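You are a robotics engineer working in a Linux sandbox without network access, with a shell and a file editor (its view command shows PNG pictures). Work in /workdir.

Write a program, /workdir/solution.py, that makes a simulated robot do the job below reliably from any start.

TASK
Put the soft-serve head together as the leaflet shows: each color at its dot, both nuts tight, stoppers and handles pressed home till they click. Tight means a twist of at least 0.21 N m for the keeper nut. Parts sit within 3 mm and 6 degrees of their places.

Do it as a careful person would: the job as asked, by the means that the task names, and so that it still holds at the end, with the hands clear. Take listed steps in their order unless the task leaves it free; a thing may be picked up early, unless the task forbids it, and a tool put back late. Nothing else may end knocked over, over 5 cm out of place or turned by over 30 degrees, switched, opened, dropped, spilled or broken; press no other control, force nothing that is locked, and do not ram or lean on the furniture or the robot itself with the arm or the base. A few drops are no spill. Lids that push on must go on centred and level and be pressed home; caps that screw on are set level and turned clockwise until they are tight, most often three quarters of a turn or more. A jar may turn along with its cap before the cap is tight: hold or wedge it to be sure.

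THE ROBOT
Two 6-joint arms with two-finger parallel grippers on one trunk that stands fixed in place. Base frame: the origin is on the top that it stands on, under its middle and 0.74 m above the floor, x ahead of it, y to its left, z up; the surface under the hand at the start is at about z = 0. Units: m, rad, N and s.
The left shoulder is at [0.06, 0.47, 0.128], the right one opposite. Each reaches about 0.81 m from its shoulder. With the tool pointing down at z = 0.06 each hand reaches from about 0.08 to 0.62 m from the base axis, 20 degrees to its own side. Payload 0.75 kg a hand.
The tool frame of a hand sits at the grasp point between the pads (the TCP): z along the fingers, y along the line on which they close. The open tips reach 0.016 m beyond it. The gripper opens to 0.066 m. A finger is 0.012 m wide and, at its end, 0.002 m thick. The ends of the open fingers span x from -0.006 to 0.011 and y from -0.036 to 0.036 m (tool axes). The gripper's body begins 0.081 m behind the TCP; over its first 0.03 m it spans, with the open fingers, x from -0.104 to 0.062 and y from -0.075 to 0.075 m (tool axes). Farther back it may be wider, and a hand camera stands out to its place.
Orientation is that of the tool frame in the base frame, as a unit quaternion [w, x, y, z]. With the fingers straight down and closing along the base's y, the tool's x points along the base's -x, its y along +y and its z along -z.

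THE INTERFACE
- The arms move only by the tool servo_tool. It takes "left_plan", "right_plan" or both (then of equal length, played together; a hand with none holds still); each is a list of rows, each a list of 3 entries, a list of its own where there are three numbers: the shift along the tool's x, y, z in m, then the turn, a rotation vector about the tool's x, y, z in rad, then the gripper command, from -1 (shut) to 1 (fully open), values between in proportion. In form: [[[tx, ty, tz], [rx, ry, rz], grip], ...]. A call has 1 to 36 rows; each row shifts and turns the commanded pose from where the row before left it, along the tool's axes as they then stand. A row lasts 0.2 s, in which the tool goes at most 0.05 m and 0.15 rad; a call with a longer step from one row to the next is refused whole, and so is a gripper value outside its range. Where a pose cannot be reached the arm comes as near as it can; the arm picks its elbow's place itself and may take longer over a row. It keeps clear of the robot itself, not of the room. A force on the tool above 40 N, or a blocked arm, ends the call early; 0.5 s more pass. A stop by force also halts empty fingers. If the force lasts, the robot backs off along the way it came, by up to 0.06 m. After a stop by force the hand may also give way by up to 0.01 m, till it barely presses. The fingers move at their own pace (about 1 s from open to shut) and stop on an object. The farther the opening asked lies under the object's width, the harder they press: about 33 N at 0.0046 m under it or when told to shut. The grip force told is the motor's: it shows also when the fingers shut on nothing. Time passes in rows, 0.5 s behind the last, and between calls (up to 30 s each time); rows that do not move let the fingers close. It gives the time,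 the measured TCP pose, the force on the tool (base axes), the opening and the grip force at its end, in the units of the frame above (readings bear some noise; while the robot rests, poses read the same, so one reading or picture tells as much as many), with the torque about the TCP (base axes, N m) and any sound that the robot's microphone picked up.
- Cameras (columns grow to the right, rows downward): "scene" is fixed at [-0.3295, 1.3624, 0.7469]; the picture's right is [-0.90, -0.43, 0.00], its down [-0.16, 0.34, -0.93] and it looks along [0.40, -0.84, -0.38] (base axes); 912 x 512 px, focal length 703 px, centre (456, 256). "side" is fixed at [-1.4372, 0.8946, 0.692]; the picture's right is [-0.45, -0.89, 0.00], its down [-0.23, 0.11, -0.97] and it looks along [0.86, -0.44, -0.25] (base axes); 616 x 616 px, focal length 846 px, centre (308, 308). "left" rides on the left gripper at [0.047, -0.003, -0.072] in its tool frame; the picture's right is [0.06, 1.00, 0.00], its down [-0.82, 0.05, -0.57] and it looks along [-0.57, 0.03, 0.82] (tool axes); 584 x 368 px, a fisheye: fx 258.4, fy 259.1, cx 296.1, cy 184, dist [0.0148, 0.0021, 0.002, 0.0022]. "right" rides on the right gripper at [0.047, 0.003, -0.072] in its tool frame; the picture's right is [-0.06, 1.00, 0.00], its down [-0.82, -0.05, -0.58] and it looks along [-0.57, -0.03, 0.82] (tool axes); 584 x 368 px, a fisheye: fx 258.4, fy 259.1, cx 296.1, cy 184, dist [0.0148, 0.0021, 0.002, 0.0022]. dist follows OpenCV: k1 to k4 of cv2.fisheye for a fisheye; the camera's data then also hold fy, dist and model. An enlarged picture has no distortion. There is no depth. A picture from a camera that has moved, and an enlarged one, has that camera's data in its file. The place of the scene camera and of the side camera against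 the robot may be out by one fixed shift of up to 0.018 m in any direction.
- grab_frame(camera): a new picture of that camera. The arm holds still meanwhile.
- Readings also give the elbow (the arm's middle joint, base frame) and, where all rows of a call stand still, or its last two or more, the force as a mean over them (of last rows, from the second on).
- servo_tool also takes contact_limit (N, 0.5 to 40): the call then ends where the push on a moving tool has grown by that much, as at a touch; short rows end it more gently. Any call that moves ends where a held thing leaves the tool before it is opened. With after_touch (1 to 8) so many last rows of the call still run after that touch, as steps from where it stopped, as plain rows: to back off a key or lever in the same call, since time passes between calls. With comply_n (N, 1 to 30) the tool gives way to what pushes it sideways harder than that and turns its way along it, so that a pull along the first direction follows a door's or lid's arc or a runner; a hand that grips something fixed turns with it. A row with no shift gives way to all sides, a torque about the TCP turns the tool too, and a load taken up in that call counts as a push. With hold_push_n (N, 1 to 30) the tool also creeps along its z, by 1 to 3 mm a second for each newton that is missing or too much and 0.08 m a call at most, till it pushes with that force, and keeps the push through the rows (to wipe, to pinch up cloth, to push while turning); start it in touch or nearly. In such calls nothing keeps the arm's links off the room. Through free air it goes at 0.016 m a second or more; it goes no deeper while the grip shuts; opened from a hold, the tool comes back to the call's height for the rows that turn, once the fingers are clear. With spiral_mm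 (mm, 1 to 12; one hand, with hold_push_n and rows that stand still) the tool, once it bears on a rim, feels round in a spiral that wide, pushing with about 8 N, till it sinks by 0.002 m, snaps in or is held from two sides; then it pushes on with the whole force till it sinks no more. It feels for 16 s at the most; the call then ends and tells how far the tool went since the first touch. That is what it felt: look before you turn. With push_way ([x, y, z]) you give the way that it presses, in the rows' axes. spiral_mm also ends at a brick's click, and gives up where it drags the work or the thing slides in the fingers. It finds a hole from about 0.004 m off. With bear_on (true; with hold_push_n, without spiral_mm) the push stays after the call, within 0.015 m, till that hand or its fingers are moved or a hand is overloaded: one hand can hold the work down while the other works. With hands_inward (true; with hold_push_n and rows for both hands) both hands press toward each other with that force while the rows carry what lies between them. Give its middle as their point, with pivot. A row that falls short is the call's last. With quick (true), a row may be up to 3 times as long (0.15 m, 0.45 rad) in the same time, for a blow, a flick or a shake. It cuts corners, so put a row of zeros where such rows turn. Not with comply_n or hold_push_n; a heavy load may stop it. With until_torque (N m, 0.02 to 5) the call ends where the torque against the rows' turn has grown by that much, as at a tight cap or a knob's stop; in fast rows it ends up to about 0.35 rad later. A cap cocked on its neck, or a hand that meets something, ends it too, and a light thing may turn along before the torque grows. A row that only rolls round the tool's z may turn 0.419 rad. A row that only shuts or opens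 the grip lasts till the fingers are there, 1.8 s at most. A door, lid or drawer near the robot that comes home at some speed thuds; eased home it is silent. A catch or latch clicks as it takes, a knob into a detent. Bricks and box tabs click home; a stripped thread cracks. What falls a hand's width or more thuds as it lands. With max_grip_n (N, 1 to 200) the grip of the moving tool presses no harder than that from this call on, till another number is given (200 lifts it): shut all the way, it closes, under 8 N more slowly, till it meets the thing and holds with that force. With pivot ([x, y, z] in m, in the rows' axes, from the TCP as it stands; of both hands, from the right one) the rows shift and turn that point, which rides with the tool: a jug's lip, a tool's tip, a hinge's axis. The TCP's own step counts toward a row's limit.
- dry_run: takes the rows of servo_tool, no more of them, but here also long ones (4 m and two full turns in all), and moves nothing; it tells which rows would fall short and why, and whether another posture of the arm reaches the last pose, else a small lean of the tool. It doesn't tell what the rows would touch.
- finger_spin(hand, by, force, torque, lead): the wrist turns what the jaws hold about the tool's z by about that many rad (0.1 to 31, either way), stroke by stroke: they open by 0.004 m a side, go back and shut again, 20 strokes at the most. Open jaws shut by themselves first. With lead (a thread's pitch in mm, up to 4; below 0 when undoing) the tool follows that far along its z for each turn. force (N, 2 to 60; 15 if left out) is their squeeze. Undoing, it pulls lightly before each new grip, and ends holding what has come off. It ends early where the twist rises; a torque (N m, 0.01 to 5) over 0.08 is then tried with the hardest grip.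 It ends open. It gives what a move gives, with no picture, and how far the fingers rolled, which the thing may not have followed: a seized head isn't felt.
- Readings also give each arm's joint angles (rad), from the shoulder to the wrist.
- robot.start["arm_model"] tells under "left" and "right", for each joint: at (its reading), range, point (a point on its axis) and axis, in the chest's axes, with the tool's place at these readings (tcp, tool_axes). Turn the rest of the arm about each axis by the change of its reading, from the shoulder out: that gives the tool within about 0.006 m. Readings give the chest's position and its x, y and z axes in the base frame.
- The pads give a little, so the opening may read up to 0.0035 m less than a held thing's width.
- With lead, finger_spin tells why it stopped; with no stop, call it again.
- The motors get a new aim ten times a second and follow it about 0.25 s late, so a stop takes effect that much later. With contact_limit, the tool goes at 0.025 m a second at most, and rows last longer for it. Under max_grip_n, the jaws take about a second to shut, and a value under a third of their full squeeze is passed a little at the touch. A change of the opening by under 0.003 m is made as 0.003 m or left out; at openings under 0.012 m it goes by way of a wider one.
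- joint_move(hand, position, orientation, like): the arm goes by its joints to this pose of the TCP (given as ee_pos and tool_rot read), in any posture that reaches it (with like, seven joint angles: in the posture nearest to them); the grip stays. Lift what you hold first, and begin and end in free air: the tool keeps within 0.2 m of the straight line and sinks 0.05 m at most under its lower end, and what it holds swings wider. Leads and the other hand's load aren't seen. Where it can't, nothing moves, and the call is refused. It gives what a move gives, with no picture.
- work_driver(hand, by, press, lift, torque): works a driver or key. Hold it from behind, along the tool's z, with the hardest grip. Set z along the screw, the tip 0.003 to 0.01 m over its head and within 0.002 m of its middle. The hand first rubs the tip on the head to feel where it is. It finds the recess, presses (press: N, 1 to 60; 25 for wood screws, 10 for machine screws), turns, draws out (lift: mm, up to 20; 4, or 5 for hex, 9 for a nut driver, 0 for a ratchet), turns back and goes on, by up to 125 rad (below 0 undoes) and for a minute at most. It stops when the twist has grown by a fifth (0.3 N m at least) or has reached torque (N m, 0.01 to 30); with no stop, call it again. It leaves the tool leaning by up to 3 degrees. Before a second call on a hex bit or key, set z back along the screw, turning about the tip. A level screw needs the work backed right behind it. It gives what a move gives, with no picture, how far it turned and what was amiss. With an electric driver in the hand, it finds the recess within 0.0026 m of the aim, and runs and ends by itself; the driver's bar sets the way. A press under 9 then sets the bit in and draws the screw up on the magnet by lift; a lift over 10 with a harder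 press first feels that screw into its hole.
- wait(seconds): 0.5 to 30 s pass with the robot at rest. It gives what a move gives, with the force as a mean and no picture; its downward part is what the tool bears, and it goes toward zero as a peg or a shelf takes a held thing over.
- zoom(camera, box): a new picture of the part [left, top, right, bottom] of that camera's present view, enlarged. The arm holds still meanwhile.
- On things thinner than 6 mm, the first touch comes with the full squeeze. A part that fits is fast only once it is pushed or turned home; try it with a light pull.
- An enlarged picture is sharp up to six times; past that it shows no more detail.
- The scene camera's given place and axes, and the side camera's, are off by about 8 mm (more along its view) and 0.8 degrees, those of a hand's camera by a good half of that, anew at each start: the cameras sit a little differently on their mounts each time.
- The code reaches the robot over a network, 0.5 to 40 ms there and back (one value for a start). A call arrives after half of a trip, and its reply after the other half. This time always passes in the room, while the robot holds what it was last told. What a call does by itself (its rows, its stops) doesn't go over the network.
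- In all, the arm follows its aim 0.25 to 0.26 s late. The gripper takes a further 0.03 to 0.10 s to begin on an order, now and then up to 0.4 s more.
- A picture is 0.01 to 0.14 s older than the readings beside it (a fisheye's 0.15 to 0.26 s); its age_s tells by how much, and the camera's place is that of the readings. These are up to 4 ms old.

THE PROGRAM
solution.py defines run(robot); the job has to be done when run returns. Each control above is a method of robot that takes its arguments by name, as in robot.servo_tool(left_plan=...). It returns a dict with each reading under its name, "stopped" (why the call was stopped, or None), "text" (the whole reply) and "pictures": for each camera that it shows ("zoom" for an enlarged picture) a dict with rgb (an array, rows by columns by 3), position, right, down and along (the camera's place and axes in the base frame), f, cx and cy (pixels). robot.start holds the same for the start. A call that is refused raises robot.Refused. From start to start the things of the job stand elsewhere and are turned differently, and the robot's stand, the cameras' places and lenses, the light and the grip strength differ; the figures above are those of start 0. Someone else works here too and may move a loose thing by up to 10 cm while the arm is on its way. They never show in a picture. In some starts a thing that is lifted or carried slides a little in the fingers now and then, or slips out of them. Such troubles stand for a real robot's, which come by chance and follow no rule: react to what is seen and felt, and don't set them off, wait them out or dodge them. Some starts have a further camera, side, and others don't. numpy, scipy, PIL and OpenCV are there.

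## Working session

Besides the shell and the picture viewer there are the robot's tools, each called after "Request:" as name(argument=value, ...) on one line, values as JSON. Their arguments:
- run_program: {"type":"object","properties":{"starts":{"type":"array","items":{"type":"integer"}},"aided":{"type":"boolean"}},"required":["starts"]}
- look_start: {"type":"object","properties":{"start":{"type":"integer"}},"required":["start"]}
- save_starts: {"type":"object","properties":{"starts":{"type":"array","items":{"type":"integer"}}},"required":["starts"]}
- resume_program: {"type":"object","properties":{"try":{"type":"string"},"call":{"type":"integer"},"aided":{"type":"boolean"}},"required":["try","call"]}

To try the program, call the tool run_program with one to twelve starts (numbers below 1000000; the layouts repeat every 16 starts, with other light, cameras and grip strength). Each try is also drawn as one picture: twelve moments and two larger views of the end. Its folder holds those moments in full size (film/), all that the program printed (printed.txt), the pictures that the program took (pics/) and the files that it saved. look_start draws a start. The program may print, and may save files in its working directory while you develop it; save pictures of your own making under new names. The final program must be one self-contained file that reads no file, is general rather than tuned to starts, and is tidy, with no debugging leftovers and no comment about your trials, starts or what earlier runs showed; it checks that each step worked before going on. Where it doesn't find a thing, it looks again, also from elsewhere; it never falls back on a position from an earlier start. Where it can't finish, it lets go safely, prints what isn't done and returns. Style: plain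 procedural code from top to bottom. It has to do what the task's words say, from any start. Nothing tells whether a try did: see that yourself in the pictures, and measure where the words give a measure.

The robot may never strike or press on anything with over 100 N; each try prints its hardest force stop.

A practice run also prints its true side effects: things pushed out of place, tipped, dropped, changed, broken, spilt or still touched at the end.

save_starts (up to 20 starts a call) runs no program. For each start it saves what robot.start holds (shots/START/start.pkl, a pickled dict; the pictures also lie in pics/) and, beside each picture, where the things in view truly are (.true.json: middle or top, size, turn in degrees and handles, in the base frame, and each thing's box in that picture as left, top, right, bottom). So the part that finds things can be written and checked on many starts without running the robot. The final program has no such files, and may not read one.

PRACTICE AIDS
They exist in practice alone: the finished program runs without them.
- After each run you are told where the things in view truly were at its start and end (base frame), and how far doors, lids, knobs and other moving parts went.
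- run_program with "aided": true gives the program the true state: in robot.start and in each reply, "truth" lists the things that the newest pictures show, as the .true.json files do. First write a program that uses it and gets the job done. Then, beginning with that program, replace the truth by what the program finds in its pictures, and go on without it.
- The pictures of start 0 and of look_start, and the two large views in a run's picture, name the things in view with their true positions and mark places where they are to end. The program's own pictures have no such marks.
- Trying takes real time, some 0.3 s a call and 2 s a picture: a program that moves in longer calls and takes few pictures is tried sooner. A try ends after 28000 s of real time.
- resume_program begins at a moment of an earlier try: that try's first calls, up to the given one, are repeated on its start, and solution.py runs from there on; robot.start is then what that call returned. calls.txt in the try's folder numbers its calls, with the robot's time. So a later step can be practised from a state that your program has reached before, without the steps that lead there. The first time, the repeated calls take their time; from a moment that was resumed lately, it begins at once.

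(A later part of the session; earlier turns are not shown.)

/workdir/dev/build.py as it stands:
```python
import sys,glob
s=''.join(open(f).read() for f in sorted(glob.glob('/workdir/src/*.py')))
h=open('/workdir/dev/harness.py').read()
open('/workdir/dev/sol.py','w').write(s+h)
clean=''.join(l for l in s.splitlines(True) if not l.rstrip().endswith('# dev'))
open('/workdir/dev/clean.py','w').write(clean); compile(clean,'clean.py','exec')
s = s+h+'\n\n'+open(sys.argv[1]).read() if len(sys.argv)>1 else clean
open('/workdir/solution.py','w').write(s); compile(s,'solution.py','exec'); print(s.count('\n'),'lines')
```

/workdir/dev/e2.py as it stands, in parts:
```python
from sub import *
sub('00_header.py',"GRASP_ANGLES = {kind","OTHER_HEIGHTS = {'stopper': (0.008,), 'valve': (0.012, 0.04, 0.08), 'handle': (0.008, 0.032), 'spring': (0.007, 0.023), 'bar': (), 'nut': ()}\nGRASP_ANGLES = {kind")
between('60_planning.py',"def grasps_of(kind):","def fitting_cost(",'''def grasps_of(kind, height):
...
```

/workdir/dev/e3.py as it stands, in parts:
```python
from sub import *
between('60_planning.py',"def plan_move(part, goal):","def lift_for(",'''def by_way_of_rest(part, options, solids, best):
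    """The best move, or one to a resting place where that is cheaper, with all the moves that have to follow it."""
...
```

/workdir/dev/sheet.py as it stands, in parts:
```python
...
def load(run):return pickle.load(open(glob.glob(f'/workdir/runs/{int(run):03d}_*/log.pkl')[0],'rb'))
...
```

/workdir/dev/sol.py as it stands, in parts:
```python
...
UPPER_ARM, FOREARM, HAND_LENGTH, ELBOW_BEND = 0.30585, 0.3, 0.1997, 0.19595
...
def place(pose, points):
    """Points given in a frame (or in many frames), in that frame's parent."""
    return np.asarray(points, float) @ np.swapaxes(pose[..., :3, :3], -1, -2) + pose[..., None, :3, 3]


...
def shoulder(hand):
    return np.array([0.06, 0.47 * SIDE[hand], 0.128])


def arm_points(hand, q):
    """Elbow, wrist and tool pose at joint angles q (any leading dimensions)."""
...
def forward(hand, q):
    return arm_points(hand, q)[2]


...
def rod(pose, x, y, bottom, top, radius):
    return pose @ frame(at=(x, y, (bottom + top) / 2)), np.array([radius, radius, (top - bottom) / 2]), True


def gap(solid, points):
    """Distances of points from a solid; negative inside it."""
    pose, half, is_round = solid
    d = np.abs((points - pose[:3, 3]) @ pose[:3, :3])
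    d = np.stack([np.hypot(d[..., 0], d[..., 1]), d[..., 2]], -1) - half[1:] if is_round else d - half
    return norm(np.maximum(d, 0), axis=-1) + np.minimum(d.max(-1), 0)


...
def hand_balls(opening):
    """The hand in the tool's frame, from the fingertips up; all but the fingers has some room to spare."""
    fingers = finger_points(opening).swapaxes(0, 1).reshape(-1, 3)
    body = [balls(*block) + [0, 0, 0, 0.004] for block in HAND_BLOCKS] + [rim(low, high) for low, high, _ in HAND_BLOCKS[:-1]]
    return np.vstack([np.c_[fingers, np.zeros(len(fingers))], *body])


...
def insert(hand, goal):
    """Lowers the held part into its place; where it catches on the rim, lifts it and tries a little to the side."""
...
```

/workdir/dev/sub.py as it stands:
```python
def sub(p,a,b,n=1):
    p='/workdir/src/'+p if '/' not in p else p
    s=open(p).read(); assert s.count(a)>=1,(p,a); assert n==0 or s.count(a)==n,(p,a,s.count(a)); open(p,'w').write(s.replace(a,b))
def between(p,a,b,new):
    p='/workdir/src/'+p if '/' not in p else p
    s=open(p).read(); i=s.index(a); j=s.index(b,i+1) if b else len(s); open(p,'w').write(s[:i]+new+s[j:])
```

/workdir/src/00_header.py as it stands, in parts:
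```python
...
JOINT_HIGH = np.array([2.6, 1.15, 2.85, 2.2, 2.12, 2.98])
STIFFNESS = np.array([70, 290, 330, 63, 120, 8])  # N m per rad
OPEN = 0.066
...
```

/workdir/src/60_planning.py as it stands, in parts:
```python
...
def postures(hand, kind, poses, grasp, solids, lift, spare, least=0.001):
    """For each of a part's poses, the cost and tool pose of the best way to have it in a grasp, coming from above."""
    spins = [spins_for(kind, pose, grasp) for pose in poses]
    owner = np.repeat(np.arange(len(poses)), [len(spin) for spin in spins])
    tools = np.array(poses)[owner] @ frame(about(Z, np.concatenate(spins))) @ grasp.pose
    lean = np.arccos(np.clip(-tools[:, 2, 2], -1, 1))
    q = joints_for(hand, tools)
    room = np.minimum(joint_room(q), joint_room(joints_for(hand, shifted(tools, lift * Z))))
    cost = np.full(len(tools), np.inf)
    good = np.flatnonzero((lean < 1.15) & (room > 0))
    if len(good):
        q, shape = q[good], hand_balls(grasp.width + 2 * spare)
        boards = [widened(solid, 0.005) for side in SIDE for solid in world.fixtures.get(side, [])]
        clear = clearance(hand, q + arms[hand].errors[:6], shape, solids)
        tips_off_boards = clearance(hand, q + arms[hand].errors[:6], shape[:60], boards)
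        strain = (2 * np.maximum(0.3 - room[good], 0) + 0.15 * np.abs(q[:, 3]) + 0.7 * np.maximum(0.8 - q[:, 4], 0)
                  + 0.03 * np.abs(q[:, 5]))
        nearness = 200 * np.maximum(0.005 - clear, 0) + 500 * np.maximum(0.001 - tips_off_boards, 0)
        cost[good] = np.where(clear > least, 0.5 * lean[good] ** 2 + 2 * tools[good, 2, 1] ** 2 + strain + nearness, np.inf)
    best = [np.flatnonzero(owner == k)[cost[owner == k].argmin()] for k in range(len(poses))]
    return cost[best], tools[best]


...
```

```bash
cd /workdir/dev; cat > /tmp/own.py <<'EOF'
import sys,pickle,glob; sys.path.insert(0,'/workdir/dev')
import sol; from sol import *
def own(hand,q,w):
    shape=hand_balls(w); elbow,wrist,poses=arm_points(hand,q[None]); points,radii=place(poses,shape[:,:3]),shape[:,3]
    upper,out=(elbow-shoulder(hand))[:,None],points-shoulder(hand)
    t=np.clip((out*upper).sum(-1,keepdims=True)/UPPER_ARM**2,0,1)
    d=(norm(out-upper*t,axis=-1)-0.093-radii)[0]; k=d.argmin()
    foot=(gap(rod(np.eye(4),*shoulder(hand)[:2],0,.17,.072),points)-radii).min()
    return d[k],shape[k],t[0,k,0],foot
for d,a,b in (('024_start66',421,429),('023_start48',819,822)):
    for h,c,q,f,t,fn,ast,n,w in pickle.load(open(f'../runs/{d}/rec.pkl','rb')):
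        if a<=n<=b: print(d,n,fn[:8],'cmd %.1f'%(own(h,c,w)[0]*1000),'is %.1f'%(own(h,q,w)[0]*1000),own(h,c,w)[1].round(3),round(own(h,c,w)[2],2),'foot %.0f'%(own(h,c,w)[3]*1000))
L=[]
for f in glob.glob('../runs/02[34]_start*/rec.pkl'):
    best=min(((own(h,c,w)[0],n,fn,ast) for h,c,q,ff,t,fn,ast,n,w in pickle.load(open(f,'rb')) if c[2]>2.3),default=(1,0,'',0))
    L.append((round(best[0]*1000,1),f[8:19],*best[1:]))
print(sorted(L)[:12])
EOF
python3 /tmp/own.py
```

```text
024_start66 421 move_fre cmd 2.4 is 3.8 [ 0.022  0.076 -0.064  0.002] 0.0 foot 23
024_start66 423 lower_on cmd 4.4 is 5.3 [ 0.007  0.061 -0.079  0.019] 0.0 foot 23
024_start66 424 lower_on cmd 5.0 is 5.4 [ 0.007  0.061 -0.079  0.019] 0.0 foot 22
024_start66 425 lower_on cmd 6.3 is 7.1 [ 0.007  0.061 -0.079  0.019] 0.0 foot 22
024_start66 426 lower_on cmd 6.4 is 7.2 [ 0.007  0.061 -0.079  0.019] 0.0 foot 22
024_start66 427 lower_on cmd 6.6 is 7.2 [ 0.007  0.061 -0.079  0.019] 0.0 foot 22
024_start66 428 take cmd 6.6 is 6.9 [ 0.007  0.061 -0.079  0.019] 0.0 foot 22
024_start66 429 rise cmd 2.1 is 2.0 [ 0.022  0.076 -0.064  0.002] 0.0 foot 23
023_start48 819 move_fre cmd -4.9 is -5.7 [-0.106  0.01  -0.142  0.022] 0.0 foot 15
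023_start48 821 lower_on cmd -4.5 is -6.0 [-0.106  0.01  -0.142  0.022] 0.0 foot 16
023_start48 822 lower_on cmd -3.3 is -5.4 [-0.106  0.01  -0.142  0.022] 0.0 foot 15
[(np.float64(-14.1), '023_start63', 557, 'lower_onto', False), (np.float64(-4.9), '023_start48', 819, 'move_freely', False), (np.float64(2.1), '024_start66', 429, 'rise', True), (np.float64(4.5), '024_start79', 400, 'lower_onto', False), (np.float64(8.5), '023_start57', 658, 'lower_onto', False), (np.float64(10.3), '023_start52', 106, 'move_freely', False), (np.float64(10.7), '023_start56', 106, 'move_freely', False), (np.float64(13.5), '023_start53', 121, 'move_freely', False), (np.float64(16.6), '023_start50', 115, 'move_freely', False), (np.float64(18.5), '024_start69', 404, 'lower_onto', False), (np.float64(18.7), '023_start49', 443, 'move_freely', False), (np.float64(21.0), '023_start51', 119, 'move_freely', False)]
```

```bash
cd /workdir/dev; cat >> /tmp/own.py <<'EOF'
print()
L=[]
for f in glob.glob('../runs/02[1234]_start*/rec.pkl'):
    R=[(own(h,c,w),n,fn,ast,c,h) for h,c,q,ff,t,fn,ast,n,w in pickle.load(open(f,'rb')) if c[2]>2.3]
    if R:
        o,n,fn,ast,c,h=min(R,key=lambda r:r[0][3]); L.append((round(o[3]*1000),round(o[0]*1000),f[8:19],n,fn[:6],ast,c.round(2).tolist(),(forward(h,c)[:3,3]*1000).round().tolist()))
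for l in sorted(L)[:10]: print(l)
EOF
python3 /tmp/own.py | tail -10; python3 - <<'EOF'
import pickle
s=pickle.load(open(__import__('glob').glob('/workdir/shots/*/start.pkl')[0],'rb')); print([k for k in s]); print(str(s['arm_model'])[:300])
EOF
```

```text
(-11, -3, '022_start32', 906, 'lower_', True, [0.34, 0.03, 2.84, -1.33, 0.13, -1.24], [253.0, -430.0, -56.0])
(-7, 1, '023_start48', 831, 'lower_', True, [0.34, 0.05, 2.82, -1.3, 0.13, -1.27], [257.0, -429.0, -58.0])
(6, -12, '023_start63', 562, 'rise', False, [-0.46, -0.6, 2.62, 0.02, 1.14, 0.09], [193.0, 408.0, 80.0])
(15, -4, '021_start7/', 608, 'lower_', False, [0.43, -0.3, 2.58, 0.03, 0.84, -2.61], [241.0, -382.0, 38.0])
(15, 5, '022_start43', 740, 'move_f', False, [0.57, -0.99, 2.62, 0.03, 1.09, 0.64], [195.0, -376.0, 143.0])
(22, 7, '024_start66', 427, 'lower_', True, [-0.19, -0.41, 2.74, 0.03, 0.78, -0.84], [218.0, 444.0, 21.0])
(24, 5, '024_start79', 401, 'lower_', False, [-0.45, -0.22, 2.62, 0.03, 1.02, -0.03], [190.0, 412.0, 21.0])
(25, 8, '021_start4/', 138, 'move_f', False, [1.38, -0.29, 2.48, 0.04, 0.93, 2.63], [95.0, -254.0, 57.0])
(25, 13, '021_start5/', 117, 'move_f', False, [-2.37, -0.77, 2.35, 0.39, 1.7, -1.92], [37.0, 342.0, 198.0])
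(26, 14, '023_start53', 121, 'move_f', False, [-2.37, -0.77, 2.35, 0.39, 1.69, -1.93], [36.0, 341.0, 198.0])
['stopped', 'text', 'time_s', 'left_ee_pos', 'left_tool_rot', 'left_contact_force', 'left_wrist_torque', 'left_width', 'left_gripper_force', 'left_joint angles', 'left_elbow', 'right_ee_pos', 'right_tool_rot', 'right_contact_force', 'right_wrist_torque', 'right_width', 'right_gripper_force', 'right_joint angles', 'right_elbow', 'chest position', 'chest axes', 'pictures', 'arm_model']
{'left': {'at': [1.06011, 0.35413, 0.0, 0.8882, -0.00035, 1.91515, 1.05383], 'range': [[-3.05433, 3.05433], [-1.81514, 1.22173], [0.0, 0.0], [0.03491, 3.10669], [-3.05433, 3.05433], [-1.8326, 2.19911], [-3.05433, 3.05433]], 'point': [[0.06, 0.47, -0.048], [0.06, 0.47, 0.0], [0.06, 0.47, 0.0], [0.138
```

```bash
cd /workdir; cat > /tmp/t3.py <<'EOF'
from sub import sub
sub('60_planning.py',"""                  + 0.03 * np.abs(q[:, 5]))
""","""                  + 0.03 * np.abs(q[:, 5]) + 8 * np.maximum(q[:, 2] - FOLDED, 0))
""")
sub('00_header.py',"STIFFNESS = ","FOLDED = 2.62  # an elbow bent more than this brings the hand close to the arm's own foot\nSTIFFNESS = ")
EOF
PYTHONPATH=dev python3 /tmp/t3.py; python3 dev/build.py; cd dev; (python3 ksim.py "[(24,66),(24,79)]" | cut -c1-330) & (python3 ksim.py "[(23,48),(23,63)]" | cut -c1-330); wait
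```

```text
2017 lines
== 66 [0.274 0.05  0.003] []
   STO r90/0:2.8>(0.13,-0.16) l60/30:1.9 | r45/45:2.3 VAL l15/15:0.1 | l15/15:0.1 | l15/15:0.1 SPR l0/2:0.2 | l0/1:0.1 | l-15/15:0.6 BAR l20/20:0.5 NUT r0/2:0.7>(0.10,-0.06,up) l0/0:0.1 | r0/1:0.2 HAN r35/35:0.5 | r45/41:0.9 | r52/35:1.0 cpu 98 clear 12
== 79 [0.332 0.    0.005] []
   STO r60/30:3.0 | r0/1:0.2 VAL l25/25:0.3 | l15/15:0.1 | l15/15:0.1 SPR r15/17:0.2 | l60/31:1.5 | l-15/15:0.7 BAR l0/16:1.7 NUT r0/3:0.8>(0.14,0.00,up) l0/0:0.2 | r0/3:0.2 HAN r45/42:1.1 | r15/15:0.1 | r45/42:1.1 cpu 63 clear 13
== 48 [ 0.333 -0.001 -0.002] []
   STO r90/0:3.0>(0.09,-0.28) r45/45:2.1 | r52/38:2.9 VAL l25/25:0.3 | l15/15:0.1 | l15/15:0.1 SPR l25/24:0.5 | l15/15:0.3 | l0/1:0.1 BAR r27/27:0.8 NUT r0/0:0.8>(0.12,0.04,up) l0/0:0.2 | r0/2:0.2 HAN r60/27:1.6 | r-90/3:1.9>(0.35,-0.48) r45/42:0.9 | r110/23:2.0>(0.07,0.10) l45/42:1.1 cpu 140 clear 9
== 63 [0.332 0.    0.003] []
   STO r52/38:2.7 | r0/1:0.2 VAL l25/25:0.3 | l15/15:0.1 | l15/15:0.1 SPR r15/17:0.2 | l52/35:1.3 | l25/24:0.6 BAR l0/16:1.7 NUT r0/3:0.8>(0.14,0.00,up) l0/0:0.2 | r0/3:0.2 HAN r45/42:1.1 | r15/15:0.1 | r45/42:1.1 cpu 54 clear -1
```

```bash
cd /workdir; python3 dev/build.py exp/full.py
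```

```text
2148 lines
```

Request:
run_program(starts=[92,93,94,95,96,97,98,99,100,101,111,114], aided=true)

```text
start 92: the program ran to its end; ended at 1430 s after 839 calls; force stops 1, the hardest at 53 N; side effects: none; picture: runs/026_start92/film.png
truly, at the start (base frame, m): chocolate draw valve middle [0.457, 0.112, 0.072], turned -88.0 degrees; return spring middle [0.362, 0.278, 0.011], turned -179.0 degrees; twist draw valve middle [0.453, 0.224, 0.072], turned -88.0 degrees; return spring middle [0.155, 0.039, 0.015], turned -78.0 degrees; vanilla draw valve middle [0.455, 0.168, 0.072], turned -88.0 degrees; return spring middle [0.241, 0.113, 0.015], turned -2.0 degrees; keeper bar middle [0.246, -0.038, 0.018], turned -98.0 degrees; chocolate draw handle middle [0.435, -0.388, 0.017], turned -51.0 degrees; twist draw handle middle [0.502, -0.51, 0.012], turned -71.0 degrees; vanilla draw handle middle [0.446, -0.263, 0.012], turned 62.0 degrees; prime stopper middle [0.247, -0.282, 0.012], turned 82.0 degrees; keeper nut middle [0.355, -0.375, 0.018], turned -16.0 degrees; prime stopper middle [0.279, -0.328, 0.017], turned 169.0 degrees; keeper nut middle [0.265, -0.449, 0.018], turned -107.0 degrees; handle board middle [0.343, -0.361, 0.015], turned -89.0 degrees; bar rest middle [0.246, -0.038, 0.007], turned -98.0 degrees
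truly, at the end (base frame, m): chocolate draw valve middle [0.33, -0.052, 0.114], turned -108.0 degrees; return spring middle [0.33, -0.052, 0.127], turned -67.0 degrees; twist draw valve middle [0.33, -0.1, 0.114], turned -20.0 degrees; return spring middle [0.331, -0.149, 0.127], turned -130.0 degrees; vanilla draw valve middle [0.33, -0.148, 0.114], turned -66.0 degrees; return spring middle [0.331, -0.099, 0.127], turned -50.0 degrees; keeper bar middle [0.33, -0.099, 0.146], turned -90.0 degrees; chocolate draw handle middle [0.33, -0.052, 0.198], turned -154.0 degrees; twist draw handle middle [0.33, -0.1, 0.198], turned 155.0 degrees; vanilla draw handle middle [0.33, -0.148, 0.198], turned 116.0 degrees; prime stopper middle [0.378, -0.038, 0.1], turned -25.0 degrees; keeper nut middle [0.33, -0.002, 0.16], turned 52.0 degrees; prime stopper middle [0.378, -0.162, 0.1], turned -53.0 degrees; keeper nut middle [0.33, -0.198, 0.16], turned 38.0 degrees; handle board middle [0.342, -0.361, 0.015], turned -89.0 degrees
Setback with the black nut: stopped in row 3 (right hand): the force on the tool passed its limit at 53 N (the readings are from after the stop); the commanded pose is now the measured one
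The head is assembled.

start 93: the program ran to its end; ended at 1216 s after 779 calls; force stops 0; side effects: none; picture: runs/026_start93/film.png
truly, at the start (base frame, m): chocolate draw valve middle [0.393, 0.299, 0.072], turned -84.0 degrees; return spring middle [0.328, 0.454, 0.011], turned -172.0 degrees; twist draw valve middle [0.382, 0.41, 0.072], turned -84.0 degrees; return spring middle [0.27, 0.174, 0.011], turned -100.0 degrees; vanilla draw valve middle [0.388, 0.355, 0.072], turned -84.0 degrees; return spring middle [0.176, 0.224, 0.015], turned -68.0 degrees; keeper bar middle [0.189, 0.063, 0.018], turned -73.0 degrees; chocolate draw handle middle [0.44, -0.22, 0.019], turned -117.0 degrees; twist draw handle middle [0.443, -0.363, 0.012], turned 156.0 degrees; vanilla draw handle middle [0.414, -0.119, 0.017], turned 150.0 degrees; prime stopper middle [0.284, -0.135, 0.017], turned 63.0 degrees; keeper nut middle [0.22, -0.127, 0.01], turned 71.0 degrees; prime stopper middle [0.312, -0.199, 0.029], turned -93.0 degrees; keeper nut middle [0.381, -0.262, 0.018], turned 9.0 degrees; handle board middle [0.352, -0.229, 0.015], turned -93.0 degrees; bar rest middle [0.189, 0.063, 0.007], turned -73.0 degrees
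truly, at the end (base frame, m): chocolate draw valve middle [0.33, 0.098, 0.114], turned -107.0 degrees; return spring middle [0.331, 0.097, 0.127], turned 19.0 degrees; twist draw valve middle [0.33, 0.05, 0.114], turned -122.0 degrees; return spring middle [0.33, 0.003, 0.127], turned 140.0 degrees; vanilla draw valve middle [0.33, 0.002, 0.114], turned -126.0 degrees; return spring middle [0.33, 0.05, 0.127], turned -78.0 degrees; keeper bar middle [0.33, 0.049, 0.146], turned -91.0 degrees; chocolate draw handle middle [0.33, 0.098, 0.198], turned -163.0 degrees; twist draw handle middle [0.33, 0.05, 0.198], turned 31.0 degrees; vanilla draw handle middle [0.33, 0.002, 0.198], turned -138.0 degrees; prime stopper middle [0.378, 0.112, 0.1], turned 42.0 degrees; keeper nut middle [0.33, 0.148, 0.16], turned 71.0 degrees; prime stopper middle [0.378, -0.012, 0.1], turned 61.0 degrees; keeper nut middle [0.33, -0.048, 0.16], turned -66.0 degrees; valve board middle [0.345, 0.35, 0.014], turned -84.0 degrees
The head is assembled.

start 94: the program ran to its end; ended at 1383 s after 829 calls; force stops 0; side effects: none; picture: runs/026_start94/film.png
truly, at the start (base frame, m): chocolate draw valve middle [0.38, 0.193, 0.072], turned -82.0 degrees; return spring middle [0.19, 0.31, 0.015], turned -152.0 degrees; twist draw valve middle [0.364, 0.304, 0.072], turned -82.0 degrees; return spring middle [0.096, 0.109, 0.015], turned -149.0 degrees; vanilla draw valve middle [0.372, 0.249, 0.072], turned -82.0 degrees; return spring middle [0.458, 0.191, 0.015], turned -122.0 degrees; keeper bar middle [0.202, -0.004, 0.018], turned -82.0 degrees; chocolate draw handle middle [0.409, -0.328, 0.02], turned 5.0 degrees; twist draw handle middle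 [0.365, -0.389, 0.019], turned -109.0 degrees; vanilla draw handle middle [0.322, -0.143, 0.013], turned -61.0 degrees; prime stopper middle [0.197, -0.168, 0.009], turned 120.0 degrees; keeper nut middle [0.31, -0.299, 0.018], turned -131.0 degrees; prime stopper middle [0.089, -0.136, 0.009], turned 11.0 degrees; keeper nut middle [0.155, -0.305, 0.01], turned -32.0 degrees; valve board middle [0.331, 0.243, 0.014], turned -82.0 degrees; handle board middle [0.372, -0.3, 0.015], turned -104.0 degrees
truly, at the end (base frame, m): chocolate draw valve middle [0.33, 0.048, 0.114], turned -97.0 degrees; return spring middle [0.331, 0.048, 0.127], turned -166.0 degrees; twist draw valve middle [0.33, 0.0, 0.114], turned -115.0 degrees; return spring middle [0.331, 0.001, 0.127], turned 161.0 degrees; vanilla draw valve middle [0.33, -0.048, 0.114], turned -130.0 degrees; return spring middle [0.33, -0.048, 0.127], turned 110.0 degrees; keeper bar middle [0.329, 0.001, 0.146], turned -90.0 degrees; chocolate draw handle middle [0.33, 0.048, 0.198], turned -131.0 degrees; twist draw handle middle [0.33, 0.0, 0.198], turned -115.0 degrees; vanilla draw handle middle [0.33, -0.048, 0.198], turned -171.0 degrees; prime stopper middle [0.378, 0.062, 0.1], turned -68.0 degrees; keeper nut middle [0.33, 0.098, 0.16], turned -44.0 degrees; prime stopper middle [0.378, -0.062, 0.1], turned -38.0 degrees; keeper nut middle [0.33, -0.098, 0.16], turned 60.0 degrees; handle board middle [0.372, -0.3, 0.015], turned -104.0 degrees
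Setback with the blue handle: stopped in row 6 (right hand): the held thing left the tool; the commanded pose is now the measured one
The head is assembled.

start 95: the program ran to its end; ended at 1339 s after 816 calls; force stops 0; side effects: none; picture: runs/026_start95/film.png
truly, at the start (base frame, m): chocolate draw valve middle [0.346, 0.191, 0.072], turned -84.0 degrees; return spring middle [0.175, 0.112, 0.015], turned 141.0 degrees; twist draw valve middle [0.335, 0.303, 0.072], turned -84.0 degrees; return spring middle [0.182, 0.28, 0.011], turned -74.0 degrees; vanilla draw valve middle [0.341, 0.247, 0.072], turned -84.0 degrees; return spring middle [0.19, 0.406, 0.015], turned 57.0 degrees; keeper bar middle [0.233, 0.005, 0.018], turned -92.0 degrees; chocolate draw handle middle [0.563, -0.228, 0.012], turned -9.0 degrees; twist draw handle middle [0.406, -0.301, 0.042], turned -76.0 degrees; vanilla draw handle middle [0.487, -0.213, 0.012], turned -172.0 degrees; prime stopper middle [0.346, -0.174, 0.017], turned 77.0 degrees; keeper nut middle [0.4, -0.395, 0.01], turned 16.0 degrees; prime stopper middle [0.304, -0.236, 0.029], turned -76.0 degrees; keeper nut middle [0.362, -0.458, 0.01], turned -29.0 degrees; bar rest middle [0.233, 0.005, 0.007], turned -92.0 degrees; handle board middle [0.351, -0.253, 0.015], turned -76.0 degrees
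truly, at the end (base frame, m): chocolate draw valve middle [0.33, 0.048, 0.114], turned -99.0 degrees; return spring middle [0.33, -0.047, 0.127], turned 140.0 degrees; twist draw valve middle [0.33, 0.0, 0.114], turned -113.0 degrees; return spring middle [0.331, 0.001, 0.127], turned -26.0 degrees; vanilla draw valve middle [0.33, -0.048, 0.114], turned -107.0 degrees; return spring middle [0.331, 0.047, 0.127], turned -87.0 degrees; keeper bar middle [0.33, 0.0, 0.146], turned -90.0 degrees; chocolate draw handle middle [0.33, 0.048, 0.198], turned -115.0 degrees; twist draw handle middle [0.33, 0.0, 0.198], turned -45.0 degrees; vanilla draw handle middle [0.33, -0.048, 0.198], turned 45.0 degrees; prime stopper middle [0.378, 0.062, 0.1], turned 144.0 degrees; keeper nut middle [0.33, 0.098, 0.16], turned 88.0 degrees; prime stopper middle [0.378, -0.062, 0.1], turned -86.0 degrees; keeper nut middle [0.33, -0.098, 0.16], turned 4.0 degrees; handle board middle [0.349, -0.255, 0.015], turned -75.0 degrees; valve board middle [0.299, 0.243, 0.014], turned -84.0 degrees
Setback with the red stopper: the part is no longer where it was
The head is assembled.

start 96: the program ran to its end; ended at 1582 s after 911 calls; force stops 0; side effects: none; picture: runs/026_start96/film.png
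truly, at the start (base frame, m): chocolate draw valve middle [0.435, 0.255, 0.072], turned -87.0 degrees; return spring middle [0.074, 0.112, 0.015], turned 5.0 degrees; twist draw valve middle [0.43, 0.367, 0.072], turned -87.0 degrees; return spring middle [0.466, 0.158, 0.015], turned -120.0 degrees; vanilla draw valve middle [0.433, 0.311, 0.072], turned -87.0 degrees; return spring middle [0.24, 0.253, 0.015], turned -50.0 degrees; keeper bar middle [0.23, 0.008, 0.018], turned -63.0 degrees; chocolate draw handle middle [0.447, -0.299, 0.012], turned -32.0 degrees; twist draw handle middle [0.331, -0.457, 0.012], turned -95.0 degrees; vanilla draw handle middle [0.292, -0.173, 0.02], turned 0.0 degrees; prime stopper middle [0.212, -0.12, 0.009], turned -102.0 degrees; keeper nut middle [0.278, -0.269, 0.018], turned 151.0 degrees; prime stopper middle [0.271, -0.222, 0.017], turned 59.0 degrees; keeper nut middle [0.413, -0.392, 0.01], turned 25.0 degrees; bar rest middle [0.23, 0.008, 0.007], turned -63.0 degrees; handle board middle [0.284, -0.246, 0.015], turned -84.0 degrees
truly, at the end (base frame, m): chocolate draw valve middle [0.33, 0.048, 0.114], turned -116.0 degrees; return spring middle [0.329, 0.047, 0.127], turned 26.0 degrees; twist draw valve middle [0.33, -0.001, 0.114], turned -131.0 degrees; return spring middle [0.331, -0.048, 0.127], turned -61.0 degrees; vanilla draw valve middle [0.33, -0.048, 0.114], turned -97.0 degrees; return spring middle [0.331, -0.001, 0.127], turned 54.0 degrees; keeper bar middle [0.33, 0.0, 0.146], turned -90.0 degrees; chocolate draw handle middle [0.33, 0.048, 0.198], turned -165.0 degrees; twist draw handle middle [0.33, -0.001, 0.198], turned -155.0 degrees; vanilla draw handle middle [0.33, -0.048,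 0.198], turned 165.0 degrees; prime stopper middle [0.378, 0.062, 0.1], turned 47.0 degrees; keeper nut middle [0.33, 0.098, 0.16], turned -157.0 degrees; prime stopper middle [0.378, -0.062, 0.1], turned 46.0 degrees; keeper nut middle [0.33, -0.098, 0.16], turned 50.0 degrees; valve board middle [0.391, 0.309, 0.014], turned -87.0 degrees; handle board middle [0.284, -0.246, 0.015], turned -84.0 degrees
Setback with the red stopper: the part is no longer where it was
Setback with the red stopper: the part was not gripped
The head is assembled.

start 97: the program ran to its end; ended at 1579 s after 953 calls; force stops 0; side effects: none; picture: runs/026_start97/film.png
truly, at the start (base frame, m): chocolate draw valve middle [0.406, 0.276, 0.072], turned -113.0 degrees; return spring middle [0.179, 0.292, 0.015], turned 133.0 degrees; twist draw valve middle [0.45, 0.379, 0.072], turned -113.0 degrees; return spring middle [0.112, 0.265, 0.015], turned -80.0 degrees; vanilla draw valve middle [0.428, 0.327, 0.072], turned -113.0 degrees; keeper bar middle [0.19, 0.145, 0.018], turned -87.0 degrees; chocolate draw handle middle [0.443, -0.243, 0.02], turned -55.0 degrees; twist draw handle middle [0.521, -0.28, 0.012], turned 38.0 degrees; vanilla draw handle middle [0.389, -0.054, 0.012], turned -79.0 degrees; prime stopper middle [0.234, -0.022, 0.009], turned -91.0 degrees; keeper nut middle [0.342, -0.225, 0.018], turned -102.0 degrees; prime stopper middle [0.244, -0.189, 0.009], turned -153.0 degrees; keeper nut middle [0.216, -0.26, 0.01], turned 144.0 degrees; bar rest middle [0.19, 0.145, 0.007], turned -87.0 degrees; valve board middle [0.39, 0.344, 0.014], turned -113.0 degrees; handle board middle [0.387, -0.214, 0.015], turned -102.0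 degrees
truly, at the end (base frame, m): chocolate draw valve middle [0.33, 0.148, 0.114], turned -130.0 degrees; return spring middle [0.331, 0.1, 0.127], turned 120.0 degrees; twist draw valve middle [0.33, 0.1, 0.114], turned -154.0 degrees; return spring middle [0.331, 0.149, 0.127], turned -69.0 degrees; vanilla draw valve middle [0.33, 0.052, 0.114], turned -143.0 degrees; return spring middle [0.331, 0.052, 0.127], turned -164.0 degrees; keeper bar middle [0.329, 0.1, 0.146], turned -90.0 degrees; chocolate draw handle middle [0.33, 0.148, 0.198], turned -154.0 degrees; twist draw handle middle [0.33, 0.1, 0.198], turned -152.0 degrees; vanilla draw handle middle [0.33, 0.052, 0.198], turned -124.0 degrees; prime stopper middle [0.378, 0.162, 0.1], turned 23.0 degrees; keeper nut middle [0.33, 0.198, 0.16], turned -51.0 degrees; prime stopper middle [0.378, 0.038, 0.1], turned -60.0 degrees; keeper nut middle [0.33, 0.002, 0.16], turned 57.0 degrees; valve board middle [0.39, 0.344, 0.014], turned -113.0 degrees
Setback with the black nut: the part is no longer where it was
Setback with the blue handle: stopped in row 7 (right hand): the held thing left the tool; the commanded pose is now the measured one
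Setback with the yellow handle: stopped in row 6 (right hand): the held thing left the tool; the commanded pose is now the measured one
The head is assembled.

start 98: the program ran to its end; ended at 1352 s after 799 calls; force stops 0; side effects: none; picture: runs/026_start98/film.png
truly, at the start (base frame, m): chocolate draw valve middle [0.359, 0.222, 0.072], turned -102.0 degrees; return spring middle [0.215, 0.447, 0.015], turned 1.0 degrees; twist draw valve middle [0.382, 0.332, 0.072], turned -102.0 degrees; return spring middle [0.153, 0.201, 0.015], turned -156.0 degrees; vanilla draw valve middle [0.371, 0.277, 0.072], turned -102.0 degrees; return spring middle [0.165, 0.247, 0.015], turned 3.0 degrees; keeper bar middle [0.175, 0.029, 0.018], turned -70.0 degrees; chocolate draw handle middle [0.332, -0.225, 0.042], turned -90.0 degrees; twist draw handle middle [0.239, -0.404, 0.012], turned -94.0 degrees; vanilla draw handle middle [0.291, -0.192, 0.02], turned -133.0 degrees; prime stopper middle [0.085, -0.091, 0.009], turned 43.0 degrees; keeper nut middle [0.115, -0.229, 0.01], turned -141.0 degrees; prime stopper middle [0.152, -0.132, 0.009], turned -118.0 degrees; keeper nut middle [0.342, -0.378, 0.01], turned 28.0 degrees; soft-serve head leaflet middle [0.516, -0.075, 0.133], turned -98.0 degrees; valve board middle [0.329, 0.286, 0.014], turned -102.0 degrees
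truly, at the end (base frame, m): chocolate draw valve middle [0.28, 0.098, 0.114], turned -124.0 degrees; return spring middle [0.281, 0.099, 0.127], turned -176.0 degrees; twist draw valve middle [0.28, 0.051, 0.114], turned -133.0 degrees; return spring middle [0.28, 0.001, 0.127], turned -154.0 degrees; vanilla draw valve middle [0.28, 0.002, 0.114], turned -142.0 degrees; return spring middle [0.28, 0.051, 0.127], turned 7.0 degrees; keeper bar middle [0.28, 0.051, 0.146], turned -90.0 degrees; chocolate draw handle middle [0.28, 0.098, 0.198], turned 160.0 degrees; twist draw handle middle [0.28, 0.051, 0.198], turned -74.0 degrees; vanilla draw handle middle [0.28, 0.002, 0.198], turned -71.0 degrees; prime stopper middle [0.328, -0.012, 0.1], turned -27.0 degrees; keeper nut middle [0.28, 0.148, 0.16], turned -124.0 degrees; prime stopper middle [0.328, 0.112, 0.1], turned -66.0 degrees; keeper nut middle [0.28, -0.048, 0.16], turned 62.0 degrees; valve board middle [0.329, 0.286, 0.014], turned -102.0 degrees
The head is assembled.

start 99: the program ran to its end; ended at 1534 s after 898 calls; force stops 0; side effects: none; picture: runs/026_start99/film.png
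truly, at the start (base frame, m): chocolate draw valve middle [0.4, 0.223, 0.072], turned -92.0 degrees; return spring middle [0.289, 0.412, 0.015], turned -28.0 degrees; twist draw valve middle [0.404, 0.335, 0.072], turned -92.0 degrees; return spring middle [0.249, 0.07, 0.015], turned -135.0 degrees; vanilla draw valve middle [0.402, 0.279, 0.072], turned -92.0 degrees; return spring middle [0.282, -0.072, 0.017], turned 104.0 degrees; keeper bar middle [0.184, 0.04, 0.018], turned -89.0 degrees; chocolate draw handle middle [0.376, -0.31, 0.02], turned -175.0 degrees; twist draw handle middle [0.427, -0.402, 0.019], turned 27.0 degrees; vanilla draw handle middle [0.362, -0.176, 0.012], turned -115.0 degrees; prime stopper middle [0.22, -0.137, 0.009], turned 34.0 degrees; keeper nut middle [0.128, -0.212, 0.01], turned -167.0 degrees; prime stopper middle [0.21, -0.203, 0.009], turned 48.0 degrees; keeper nut middle [0.258, -0.302, 0.01], turned -3.0 degrees; valve board middle [0.36, 0.281, 0.014], turned -92.0 degrees; handle board middle [0.388, -0.299, 0.015], turned -99.0 degrees
truly, at the end (base frame, m): chocolate draw valve middle [0.33, 0.048, 0.114], turned -104.0 degrees; return spring middle [0.33, 0.049, 0.127], turned -35.0 degrees; twist draw valve middle [0.33, 0.0, 0.114], turned -133.0 degrees; return spring middle [0.33, 0.001, 0.127], turned -77.0 degrees; vanilla draw valve middle [0.33, -0.048, 0.114], turned -91.0 degrees; return spring middle [0.33, -0.047, 0.127], turned -138.0 degrees; keeper bar middle [0.33, 0.0, 0.146], turned -90.0 degrees; chocolate draw handle middle [0.33, 0.048, 0.198], turned -145.0 degrees; twist draw handle middle [0.33, 0.0, 0.198], turned 105.0 degrees; vanilla draw handle middle [0.33, -0.048, 0.198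], turned 165.0 degrees; prime stopper middle [0.378, 0.062, 0.1], turned -70.0 degrees; keeper nut middle [0.33, 0.098, 0.16], turned 65.0 degrees; prime stopper middle [0.378, -0.062, 0.1], turned -68.0 degrees; keeper nut middle [0.33, -0.098, 0.16], turned -8.0 degrees; handle board middle [0.388, -0.3, 0.015], turned -99.0 degrees; valve board middle [0.36, 0.281, 0.014], turned -92.0 degrees
Setback with the brown valve: stopped in row 7 (left hand): the held thing left the tool; the commanded pose is now the measured one
The head is assembled.

start 100: the program ran to its end; ended at 1458 s after 872 calls; force stops 0; side effects: none; picture: runs/026_start100/film.png
truly, at the start (base frame, m): chocolate draw valve middle [0.301, 0.205, 0.072], turned -89.0 degrees; return spring middle [0.305, 0.427, 0.015], turned 142.0 degrees; twist draw valve middle [0.3, 0.317, 0.072], turned -89.0 degrees; return spring middle [0.421, 0.175, 0.015], turned -95.0 degrees; vanilla draw valve middle [0.3, 0.261, 0.072], turned -89.0 degrees; return spring middle [0.462, -0.037, 0.015], turned -4.0 degrees; keeper bar middle [0.211, 0.041, 0.018], turned -94.0 degrees; chocolate draw handle middle [0.468, -0.123, 0.012], turned 79.0 degrees; twist draw handle middle [0.294, -0.31, 0.02], turned -26.0 degrees; vanilla draw handle middle [0.274, -0.229, 0.02], turned -81.0 degrees; prime stopper middle [0.24, -0.113, 0.009], turned 56.0 degrees; keeper nut middle [0.227, -0.331, 0.018], turned -91.0 degrees; prime stopper middle [0.191, -0.238, 0.017], turned -58.0 degrees; keeper nut middle [0.226, -0.383, 0.018], turned -91.0 degrees; valve board middle [0.258, 0.26, 0.014], turned -89.0 degrees; bar rest middle [0.211, 0.041, 0.007], turned -94.0 degrees
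truly, at the end (base frame, m): chocolate draw valve middle [0.33, 0.048, 0.114], turned -100.0 degrees; return spring middle [0.33, 0.049, 0.127], turned 89.0 degrees; twist draw valve middle [0.33, 0.0, 0.114], turned -113.0 degrees; return spring middle [0.33, 0.001, 0.127], turned -107.0 degrees; vanilla draw valve middle [0.33, -0.048, 0.114], turned -78.0 degrees; return spring middle [0.331, -0.047, 0.127], turned -48.0 degrees; keeper bar middle [0.33, 0.001, 0.146], turned -90.0 degrees; chocolate draw handle middle [0.33, 0.048, 0.198], turned -113.0 degrees; twist draw handle middle [0.33, 0.0, 0.198], turned -134.0 degrees; vanilla draw handle middle [0.33, -0.048, 0.198], turned -135.0 degrees; prime stopper middle [0.378, 0.062, 0.1], turned 23.0 degrees; keeper nut middle [0.33, 0.098, 0.16], turned 118.0 degrees; prime stopper middle [0.378, -0.062, 0.1], turned -77.0 degrees; keeper nut middle [0.33, -0.098, 0.16], turned -46.0 degrees; handle board middle [0.266, -0.315, 0.015], turned -91.0 degrees; valve board middle [0.258, 0.26, 0.014], turned -89.0 degrees
Setback with the red stopper: the part is no longer where it was
Setback with the black nut: stopped in row 4 (right hand): the held thing left the tool; the commanded pose is now the measured one
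The head is assembled.

start 101: the program ran to its end; ended at 1382 s after 863 calls; force stops 0; side effects: none; picture: runs/026_start101/film.png
truly, at the start (base frame, m): chocolate draw valve middle [0.403, 0.314, 0.072], turned -77.0 degrees; return spring middle [0.331, 0.557, 0.015], turned -12.0 degrees; twist draw valve middle [0.378, 0.424, 0.072], turned -77.0 degrees; return spring middle [0.11, 0.296, 0.015], turned -37.0 degrees; vanilla draw valve middle [0.391, 0.369, 0.072], turned -77.0 degrees; return spring middle [0.272, 0.138, 0.015], turned -124.0 degrees; keeper bar middle [0.182, 0.069, 0.018], turned -93.0 degrees; chocolate draw handle middle [0.398, -0.231, 0.02], turned -100.0 degrees; twist draw handle middle [0.387, -0.327, 0.016], turned -159.0 degrees; vanilla draw handle middle [0.402, -0.138, 0.02], turned -80.0 degrees; prime stopper middle [0.367, -0.059, 0.009], turned 90.0 degrees; keeper nut middle [0.35, -0.274, 0.018], turned 142.0 degrees; prime stopper middle [0.304, -0.227, 0.017], turned -166.0 degrees; keeper nut middle [0.087, -0.264, 0.01], turned -20.0 degrees; bar rest middle [0.182, 0.069, 0.007], turned -93.0 degrees; valve board middle [0.35, 0.36, 0.014], turned -77.0 degrees
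truly, at the end (base frame, m): chocolate draw valve middle [0.33, 0.148, 0.114], turned -96.0 degrees; return spring middle [0.33, 0.148, 0.127], turned -84.0 degrees; twist draw valve middle [0.33, 0.1, 0.114], turned -122.0 degrees; return spring middle [0.331, 0.101, 0.127], turned -3.0 degrees; vanilla draw valve middle [0.33, 0.052, 0.114], turned -119.0 degrees; return spring middle [0.331, 0.052, 0.127], turned -164.0 degrees; keeper bar middle [0.329, 0.101, 0.146], turned -90.0 degrees; chocolate draw handle middle [0.33, 0.148, 0.198], turned -155.0 degrees; twist draw handle middle [0.33, 0.1, 0.198], turned -125.0 degrees; vanilla draw handle middle [0.33, 0.052, 0.198], turned -132.0 degrees; prime stopper middle [0.378, 0.162, 0.1], turned 55.0 degrees; keeper nut middle [0.33, 0.198, 0.16], turned -97.0 degrees; prime stopper middle [0.378, 0.038, 0.1], turned -70.0 degrees; keeper nut middle [0.33, 0.002, 0.16], turned 165.0 degrees; valve board middle [0.35, 0.36, 0.014], turned -77.0 degrees
Setback with the black nut: the part is no longer where it was
The head is assembled.

start 111: the program ran to its end; ended at 1496 s after 888 calls; force stops 0; side effects: none; picture: runs/026_start111/film.png
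truly, at the start (base frame, m): chocolate draw valve middle [0.346, 0.191, 0.072], turned -84.0 degrees; return spring middle [0.175, 0.112, 0.015], turned 141.0 degrees; twist draw valve middle [0.335, 0.303, 0.072], turned -84.0 degrees; return spring middle [0.182, 0.28, 0.011], turned -74.0 degrees; vanilla draw valve middle [0.341, 0.247, 0.072], turned -84.0 degrees; return spring middle [0.19, 0.406, 0.015], turned 57.0 degrees; keeper bar middle [0.233, 0.005, 0.018], turned -92.0 degrees; chocolate draw handle middle [0.563, -0.228, 0.012], turned -9.0 degrees; twist draw handle middle [0.406, -0.301, 0.042], turned -76.0 degrees; vanilla draw handle middle [0.487, -0.213, 0.012], turned -172.0 degrees; prime stopper middle [0.346, -0.174, 0.017], turned 77.0 degrees; keeper nut middle [0.4, -0.395, 0.01], turned 16.0 degrees; prime stopper middle [0.304, -0.236, 0.029], turned -76.0 degrees; keeper nut middle [0.362, -0.458, 0.01], turned -29.0 degrees; bar rest middle [0.233, 0.005, 0.007], turned -92.0 degrees; valve board middle [0.299, 0.243, 0.014], turned -84.0 degrees
truly, at the end (base frame, m): chocolate draw valve middle [0.33, 0.048, 0.114], turned -86.0 degrees; return spring middle [0.33, -0.047, 0.127], turned 119.0 degrees; twist draw valve middle [0.33, 0.0, 0.114], turned -110.0 degrees; return spring middle [0.33, 0.001, 0.127], turned -28.0 degrees; vanilla draw valve middle [0.33, -0.048, 0.114], turned -104.0 degrees; return spring middle [0.331, 0.048, 0.127], turned -87.0 degrees; keeper bar middle [0.329, 0.0, 0.146], turned -90.0 degrees; chocolate draw handle middle [0.33, 0.048, 0.198], turned -116.0 degrees; twist draw handle middle [0.33, 0.0, 0.198], turned -44.0 degrees; vanilla draw handle middle [0.33, -0.048, 0.198],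 turned -45.0 degrees; prime stopper middle [0.378, 0.062, 0.1], turned 87.0 degrees; keeper nut middle [0.33, 0.098, 0.16], turned 97.0 degrees; prime stopper middle [0.378, -0.062, 0.1], turned -146.0 degrees; keeper nut middle [0.33, -0.098, 0.16], turned 0.0 degrees; handle board middle [0.348, -0.256, 0.015], turned -76.0 degrees; valve board middle [0.299, 0.243, 0.014], turned -84.0 degrees
Setback with the coil spring: stopped in row 20 (left hand): the arm was blocked (arm near the robot's body); the commanded pose is now the measured one
Setback with the yellow handle: stopped in row 16 (right hand): the held thing left the tool; the commanded pose is now the measured one
The head is assembled.

start 114: the program ran to its end; ended at 1362 s after 806 calls; force stops 0; side effects: none; picture: runs/026_start114/film.png
truly, at the start (base frame, m): chocolate draw valve middle [0.359, 0.222, 0.072], turned -102.0 degrees; return spring middle [0.215, 0.447, 0.015], turned 1.0 degrees; twist draw valve middle [0.382, 0.332, 0.072], turned -102.0 degrees; return spring middle [0.153, 0.201, 0.015], turned -156.0 degrees; vanilla draw valve middle [0.371, 0.277, 0.072], turned -102.0 degrees; return spring middle [0.165, 0.247, 0.015], turned 3.0 degrees; keeper bar middle [0.175, 0.029, 0.018], turned -70.0 degrees; chocolate draw handle middle [0.332, -0.225, 0.042], turned -90.0 degrees; twist draw handle middle [0.239, -0.404, 0.012], turned -94.0 degrees; vanilla draw handle middle [0.291, -0.192, 0.02], turned -133.0 degrees; prime stopper middle [0.085, -0.091, 0.009], turned 43.0 degrees; keeper nut middle [0.115, -0.229, 0.01], turned -141.0 degrees; prime stopper middle [0.152, -0.132, 0.009], turned -118.0 degrees; keeper nut middle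 [0.342, -0.378, 0.01], turned 28.0 degrees; valve board middle [0.329, 0.286, 0.014], turned -102.0 degrees; soft-serve head leaflet middle [0.516, -0.075, 0.133], turned -98.0 degrees
truly, at the end (base frame, m): chocolate draw valve middle [0.28, 0.098, 0.114], turned -114.0 degrees; return spring middle [0.28, 0.098, 0.127], turned -173.0 degrees; twist draw valve middle [0.28, 0.05, 0.114], turned -134.0 degrees; return spring middle [0.28, 0.002, 0.127], turned -139.0 degrees; vanilla draw valve middle [0.28, 0.002, 0.114], turned -130.0 degrees; return spring middle [0.281, 0.05, 0.127], turned 14.0 degrees; keeper bar middle [0.28, 0.051, 0.146], turned -90.0 degrees; chocolate draw handle middle [0.28, 0.098, 0.198], turned 161.0 degrees; twist draw handle middle [0.28, 0.05, 0.198], turned -75.0 degrees; vanilla draw handle middle [0.28, 0.002, 0.198], turned -69.0 degrees; prime stopper middle [0.328, -0.012, 0.1], turned -35.0 degrees; keeper nut middle [0.28, 0.148, 0.16], turned -122.0 degrees; prime stopper middle [0.328, 0.112, 0.1], turned 36.0 degrees; keeper nut middle [0.28, -0.048, 0.16], turned 65.0 degrees; valve board middle [0.329, 0.286, 0.014], turned -102.0 degrees
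The head is assembled.
```

```bash
cd /workdir; python3 dev/build.py; n=$(grep -n '!!' runs/026_start92/log.txt | head -1 | cut -d: -f1); sed -n "$((n-14)),$((n+24))p" runs/026_start92/log.txt | cut -c1-250; echo ------; n=$(grep -n '!!' runs/026_start111/log.txt | head -1 | cut -d: -f1); sed -n "$((n-4)),$((n+8))p" runs/026_start111/log.txt | cut -c1-250
```

```text
2017 lines
   sink 15.2/1.7 12.3/1.8 7.3/0.0 7.3/2.2 7.4/5.6 7.5/7.4 [-0.5  0.2  7.5]
   stroke 5.4 0.01 -0.01 0.0259 [-0.3  0.5 24.1]
   stroke 10.8 -0.03 0.05 0.0263 [-0.3  1.4 23.8]
   stroke 16.2 0.0 0.0 0.0266 [-0.2  1.  21.5]
   stroke 21.5 0.03 0.04 0.0266 [-0.2  0.9 21.3]
   stroke 26.9 -0.03 0.03 0.0259 [-0.4  0.6 22. ]
   stroke 32.3 0.02 0.02 0.0263 [-0.4 -0.3 18.8]
   stroke 37.7 0.02 0.0 0.0266 [-0.4 -1.1 23.1]
   [call 568 t=963.4] stopped in row 7 (right hand): the torque grew by the amount asked; the commanded pose is now the measured one
   tight 38.8 [0.   0.   0.1  0.22 0.18 0.25 0.35 0.37 0.33 0.3  0.27 0.23 0.15 0.26 0.32 0.38 0.45 0.47] 0.085
   check nut [109] 1.18 [0. 1. 1.] T[-2.4  0.8  1. ] tilt 0/0
-- checkpoint 10 after robot call 588
===== nut black right ang 0 h 13 lean 1 cost 0.1 pick 0.1 end 0.0 at [ 268. -448.   18.] rest None call 478 t=985 cpu=126 real=1233
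   [call 590 t=988.6] stopped in row 3 (right hand): the force on the tool passed its limit at 53 N (the readings are from after the stop); the commanded pose is now the measured one
!! nut black stopped in row 3 (right hand): the force on the tool passed its limit at 53 N (the readings are from after the stop); the commanded pose is now the measured one call 590
===== nut black right ang 15 h 13 lean 16 cost 0.9 pick 0.4 end 0.5 at [ 268. -448.   18.] rest None call 482 t=991 cpu=128 real=1239
   last look 110 1.80 [  0.7   0.5   1.9  11.  -15.2 781.2] T[3.7 1.7 2.1] tilt 0/0
   lower 3 [ 0.1  0.1 -0.1] [1. 0. 4.] [ 0.2 -0.4  1.3]
   grip 0.0259 0.0272
   hold 111 foot [-3.1 -0.2  4.8] axis [ 2.   0.2 -0.5] 0.0259 T[ 1.4 -1.6 -2.1] tilt 3/1
   carry 0.04 [ 0.79 -0.08  1.85  0.    1.15  0.23]
   hold 112 foot [ 0.2  0.  -0.1] axis [-0.2 -0.   0.1] 0.0259 T[ 1.1  1.3 -1.7] tilt 1/3
   lower 4 [ 0.1  0.4 -0.1] [2. 1. 2.] [ 0.5 -0.4  0.8]
   sink 15.9/0.8 12.6/2.5 9.9/2.8 6.2/4.9 6.1/10.5 [2.4 0.9 6.1]
   stroke 5.4 0.0 -0.01 0.0266 [ 0.5  0.  22.9]
   stroke 10.8 0.03 0.03 0.0266 [ 0.8  0.6 22.4]
   stroke 16.2 0.0 0.05 0.0259 [ 0.5 -0.5 22.3]
   stroke 21.6 0.03 0.01 0.0266 [ 0.4 -0.6 22.8]
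   stroke 27.0 0.01 0.0 0.0266 [ 0.6 -0.6 24.7]
   stroke 32.4 0.04 0.04 0.0263 [ 0.7  0.3 25.1]
   stroke 37.7 0.0 0.11 0.0263 [ 0.5 -0.1 24.7]
   [call 663 t=1166.3] stopped in row 2 (right hand): the torque grew by the amount asked; the commanded pose is now the measured one
   tight 38.2 [0.   0.   0.12 0.28 0.25 0.3  0.32 0.33 0.21 0.21 0.27 0.33 0.33 0.4  0.44 0.53] 0.084
   check nut [113] 1.24 [2. 0. 4.] T[ 0.6 -0.2  4. ] tilt 0/0
   check nut [114, 115] 1.27 [1. 0. 0.] T[-0.4 -0.2  0. ] tilt 0/0
-- checkpoint 11 after robot call 686
===== handle brown right ang 90 h 55 lean 10 cost 1.7 pick 0.1 end inf at [ 437. -386.   18.] rest [ 0.07 -0.16  0.01] call 570 t=1193 cpu=143 real=1448
   last look 116 0.92 [ 0.6  0.5  0.5  2.1 -1.  -2.4] T[2.2 2.3 1.5] tilt 100/100
   lower 4 [ 0.7  0.2 -1. ] [1. 0. 2.] [1.  0.5 0. ]
------
   check spring [94, 95] 0.55 [ 0. -1.  0.] T[ 1.5 -0.2 -0.5] tilt 0/179
-- checkpoint 7 after robot call 422
===== spring coil left ang 25 h 16 lean 24 cost 0.6 pick 0.5 end 0.2 at [194. 407.  15.] rest None call 326 t=699 cpu=134 real=997
   [call 423 t=706.4] left hand out of reach, approached as far as the arm can: row 19 (row 19: the arm would meet the robot's body; short by 0.004 m and 0.017 rad) | stopped in row 20 (left hand): the arm was blocked (arm near the robot's body); the
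!! spring coil stopped in row 20 (left hand): the arm was blocked (arm near the robot's body); the commanded pose is now the measured one call 423
===== spring coil left ang -15 h 16 lean 15 cost 0.6 pick 0.2 end 0.4 at [194. 407.  15.] rest None call 329 t=709 cpu=137 real=1006
   last look 96 1.05 [   3.1    1.1    0.1  -11.3 -101.3 -261.1] T[ 5.1  1.8 -0.4] tilt 6/0
   lower 4 [-0.6 -0.2 -0.2] [-2.  3. -5.] [0.6 0.4 1.6]
   grip 0.0205 0.022
   hold 97 foot [-0. -0. -0.] axis [-0. -0.  0.] 0.0205 T[ 0.9  2.9 49.4] tilt 4/0
   carry 0.16 [-1.14  0.47  1.25  0.35  1.39  1.65]
   hold 98 foot [-0. -0. -0.] axis [ 0. -0.  0.] 0.0205 T[-1.  52.2 84.1] tilt 1/179
   lower 5 [ 0.   1.  -8.9] [ 1.  1. -3.] [ 1.1 -3.1  0.1]
```

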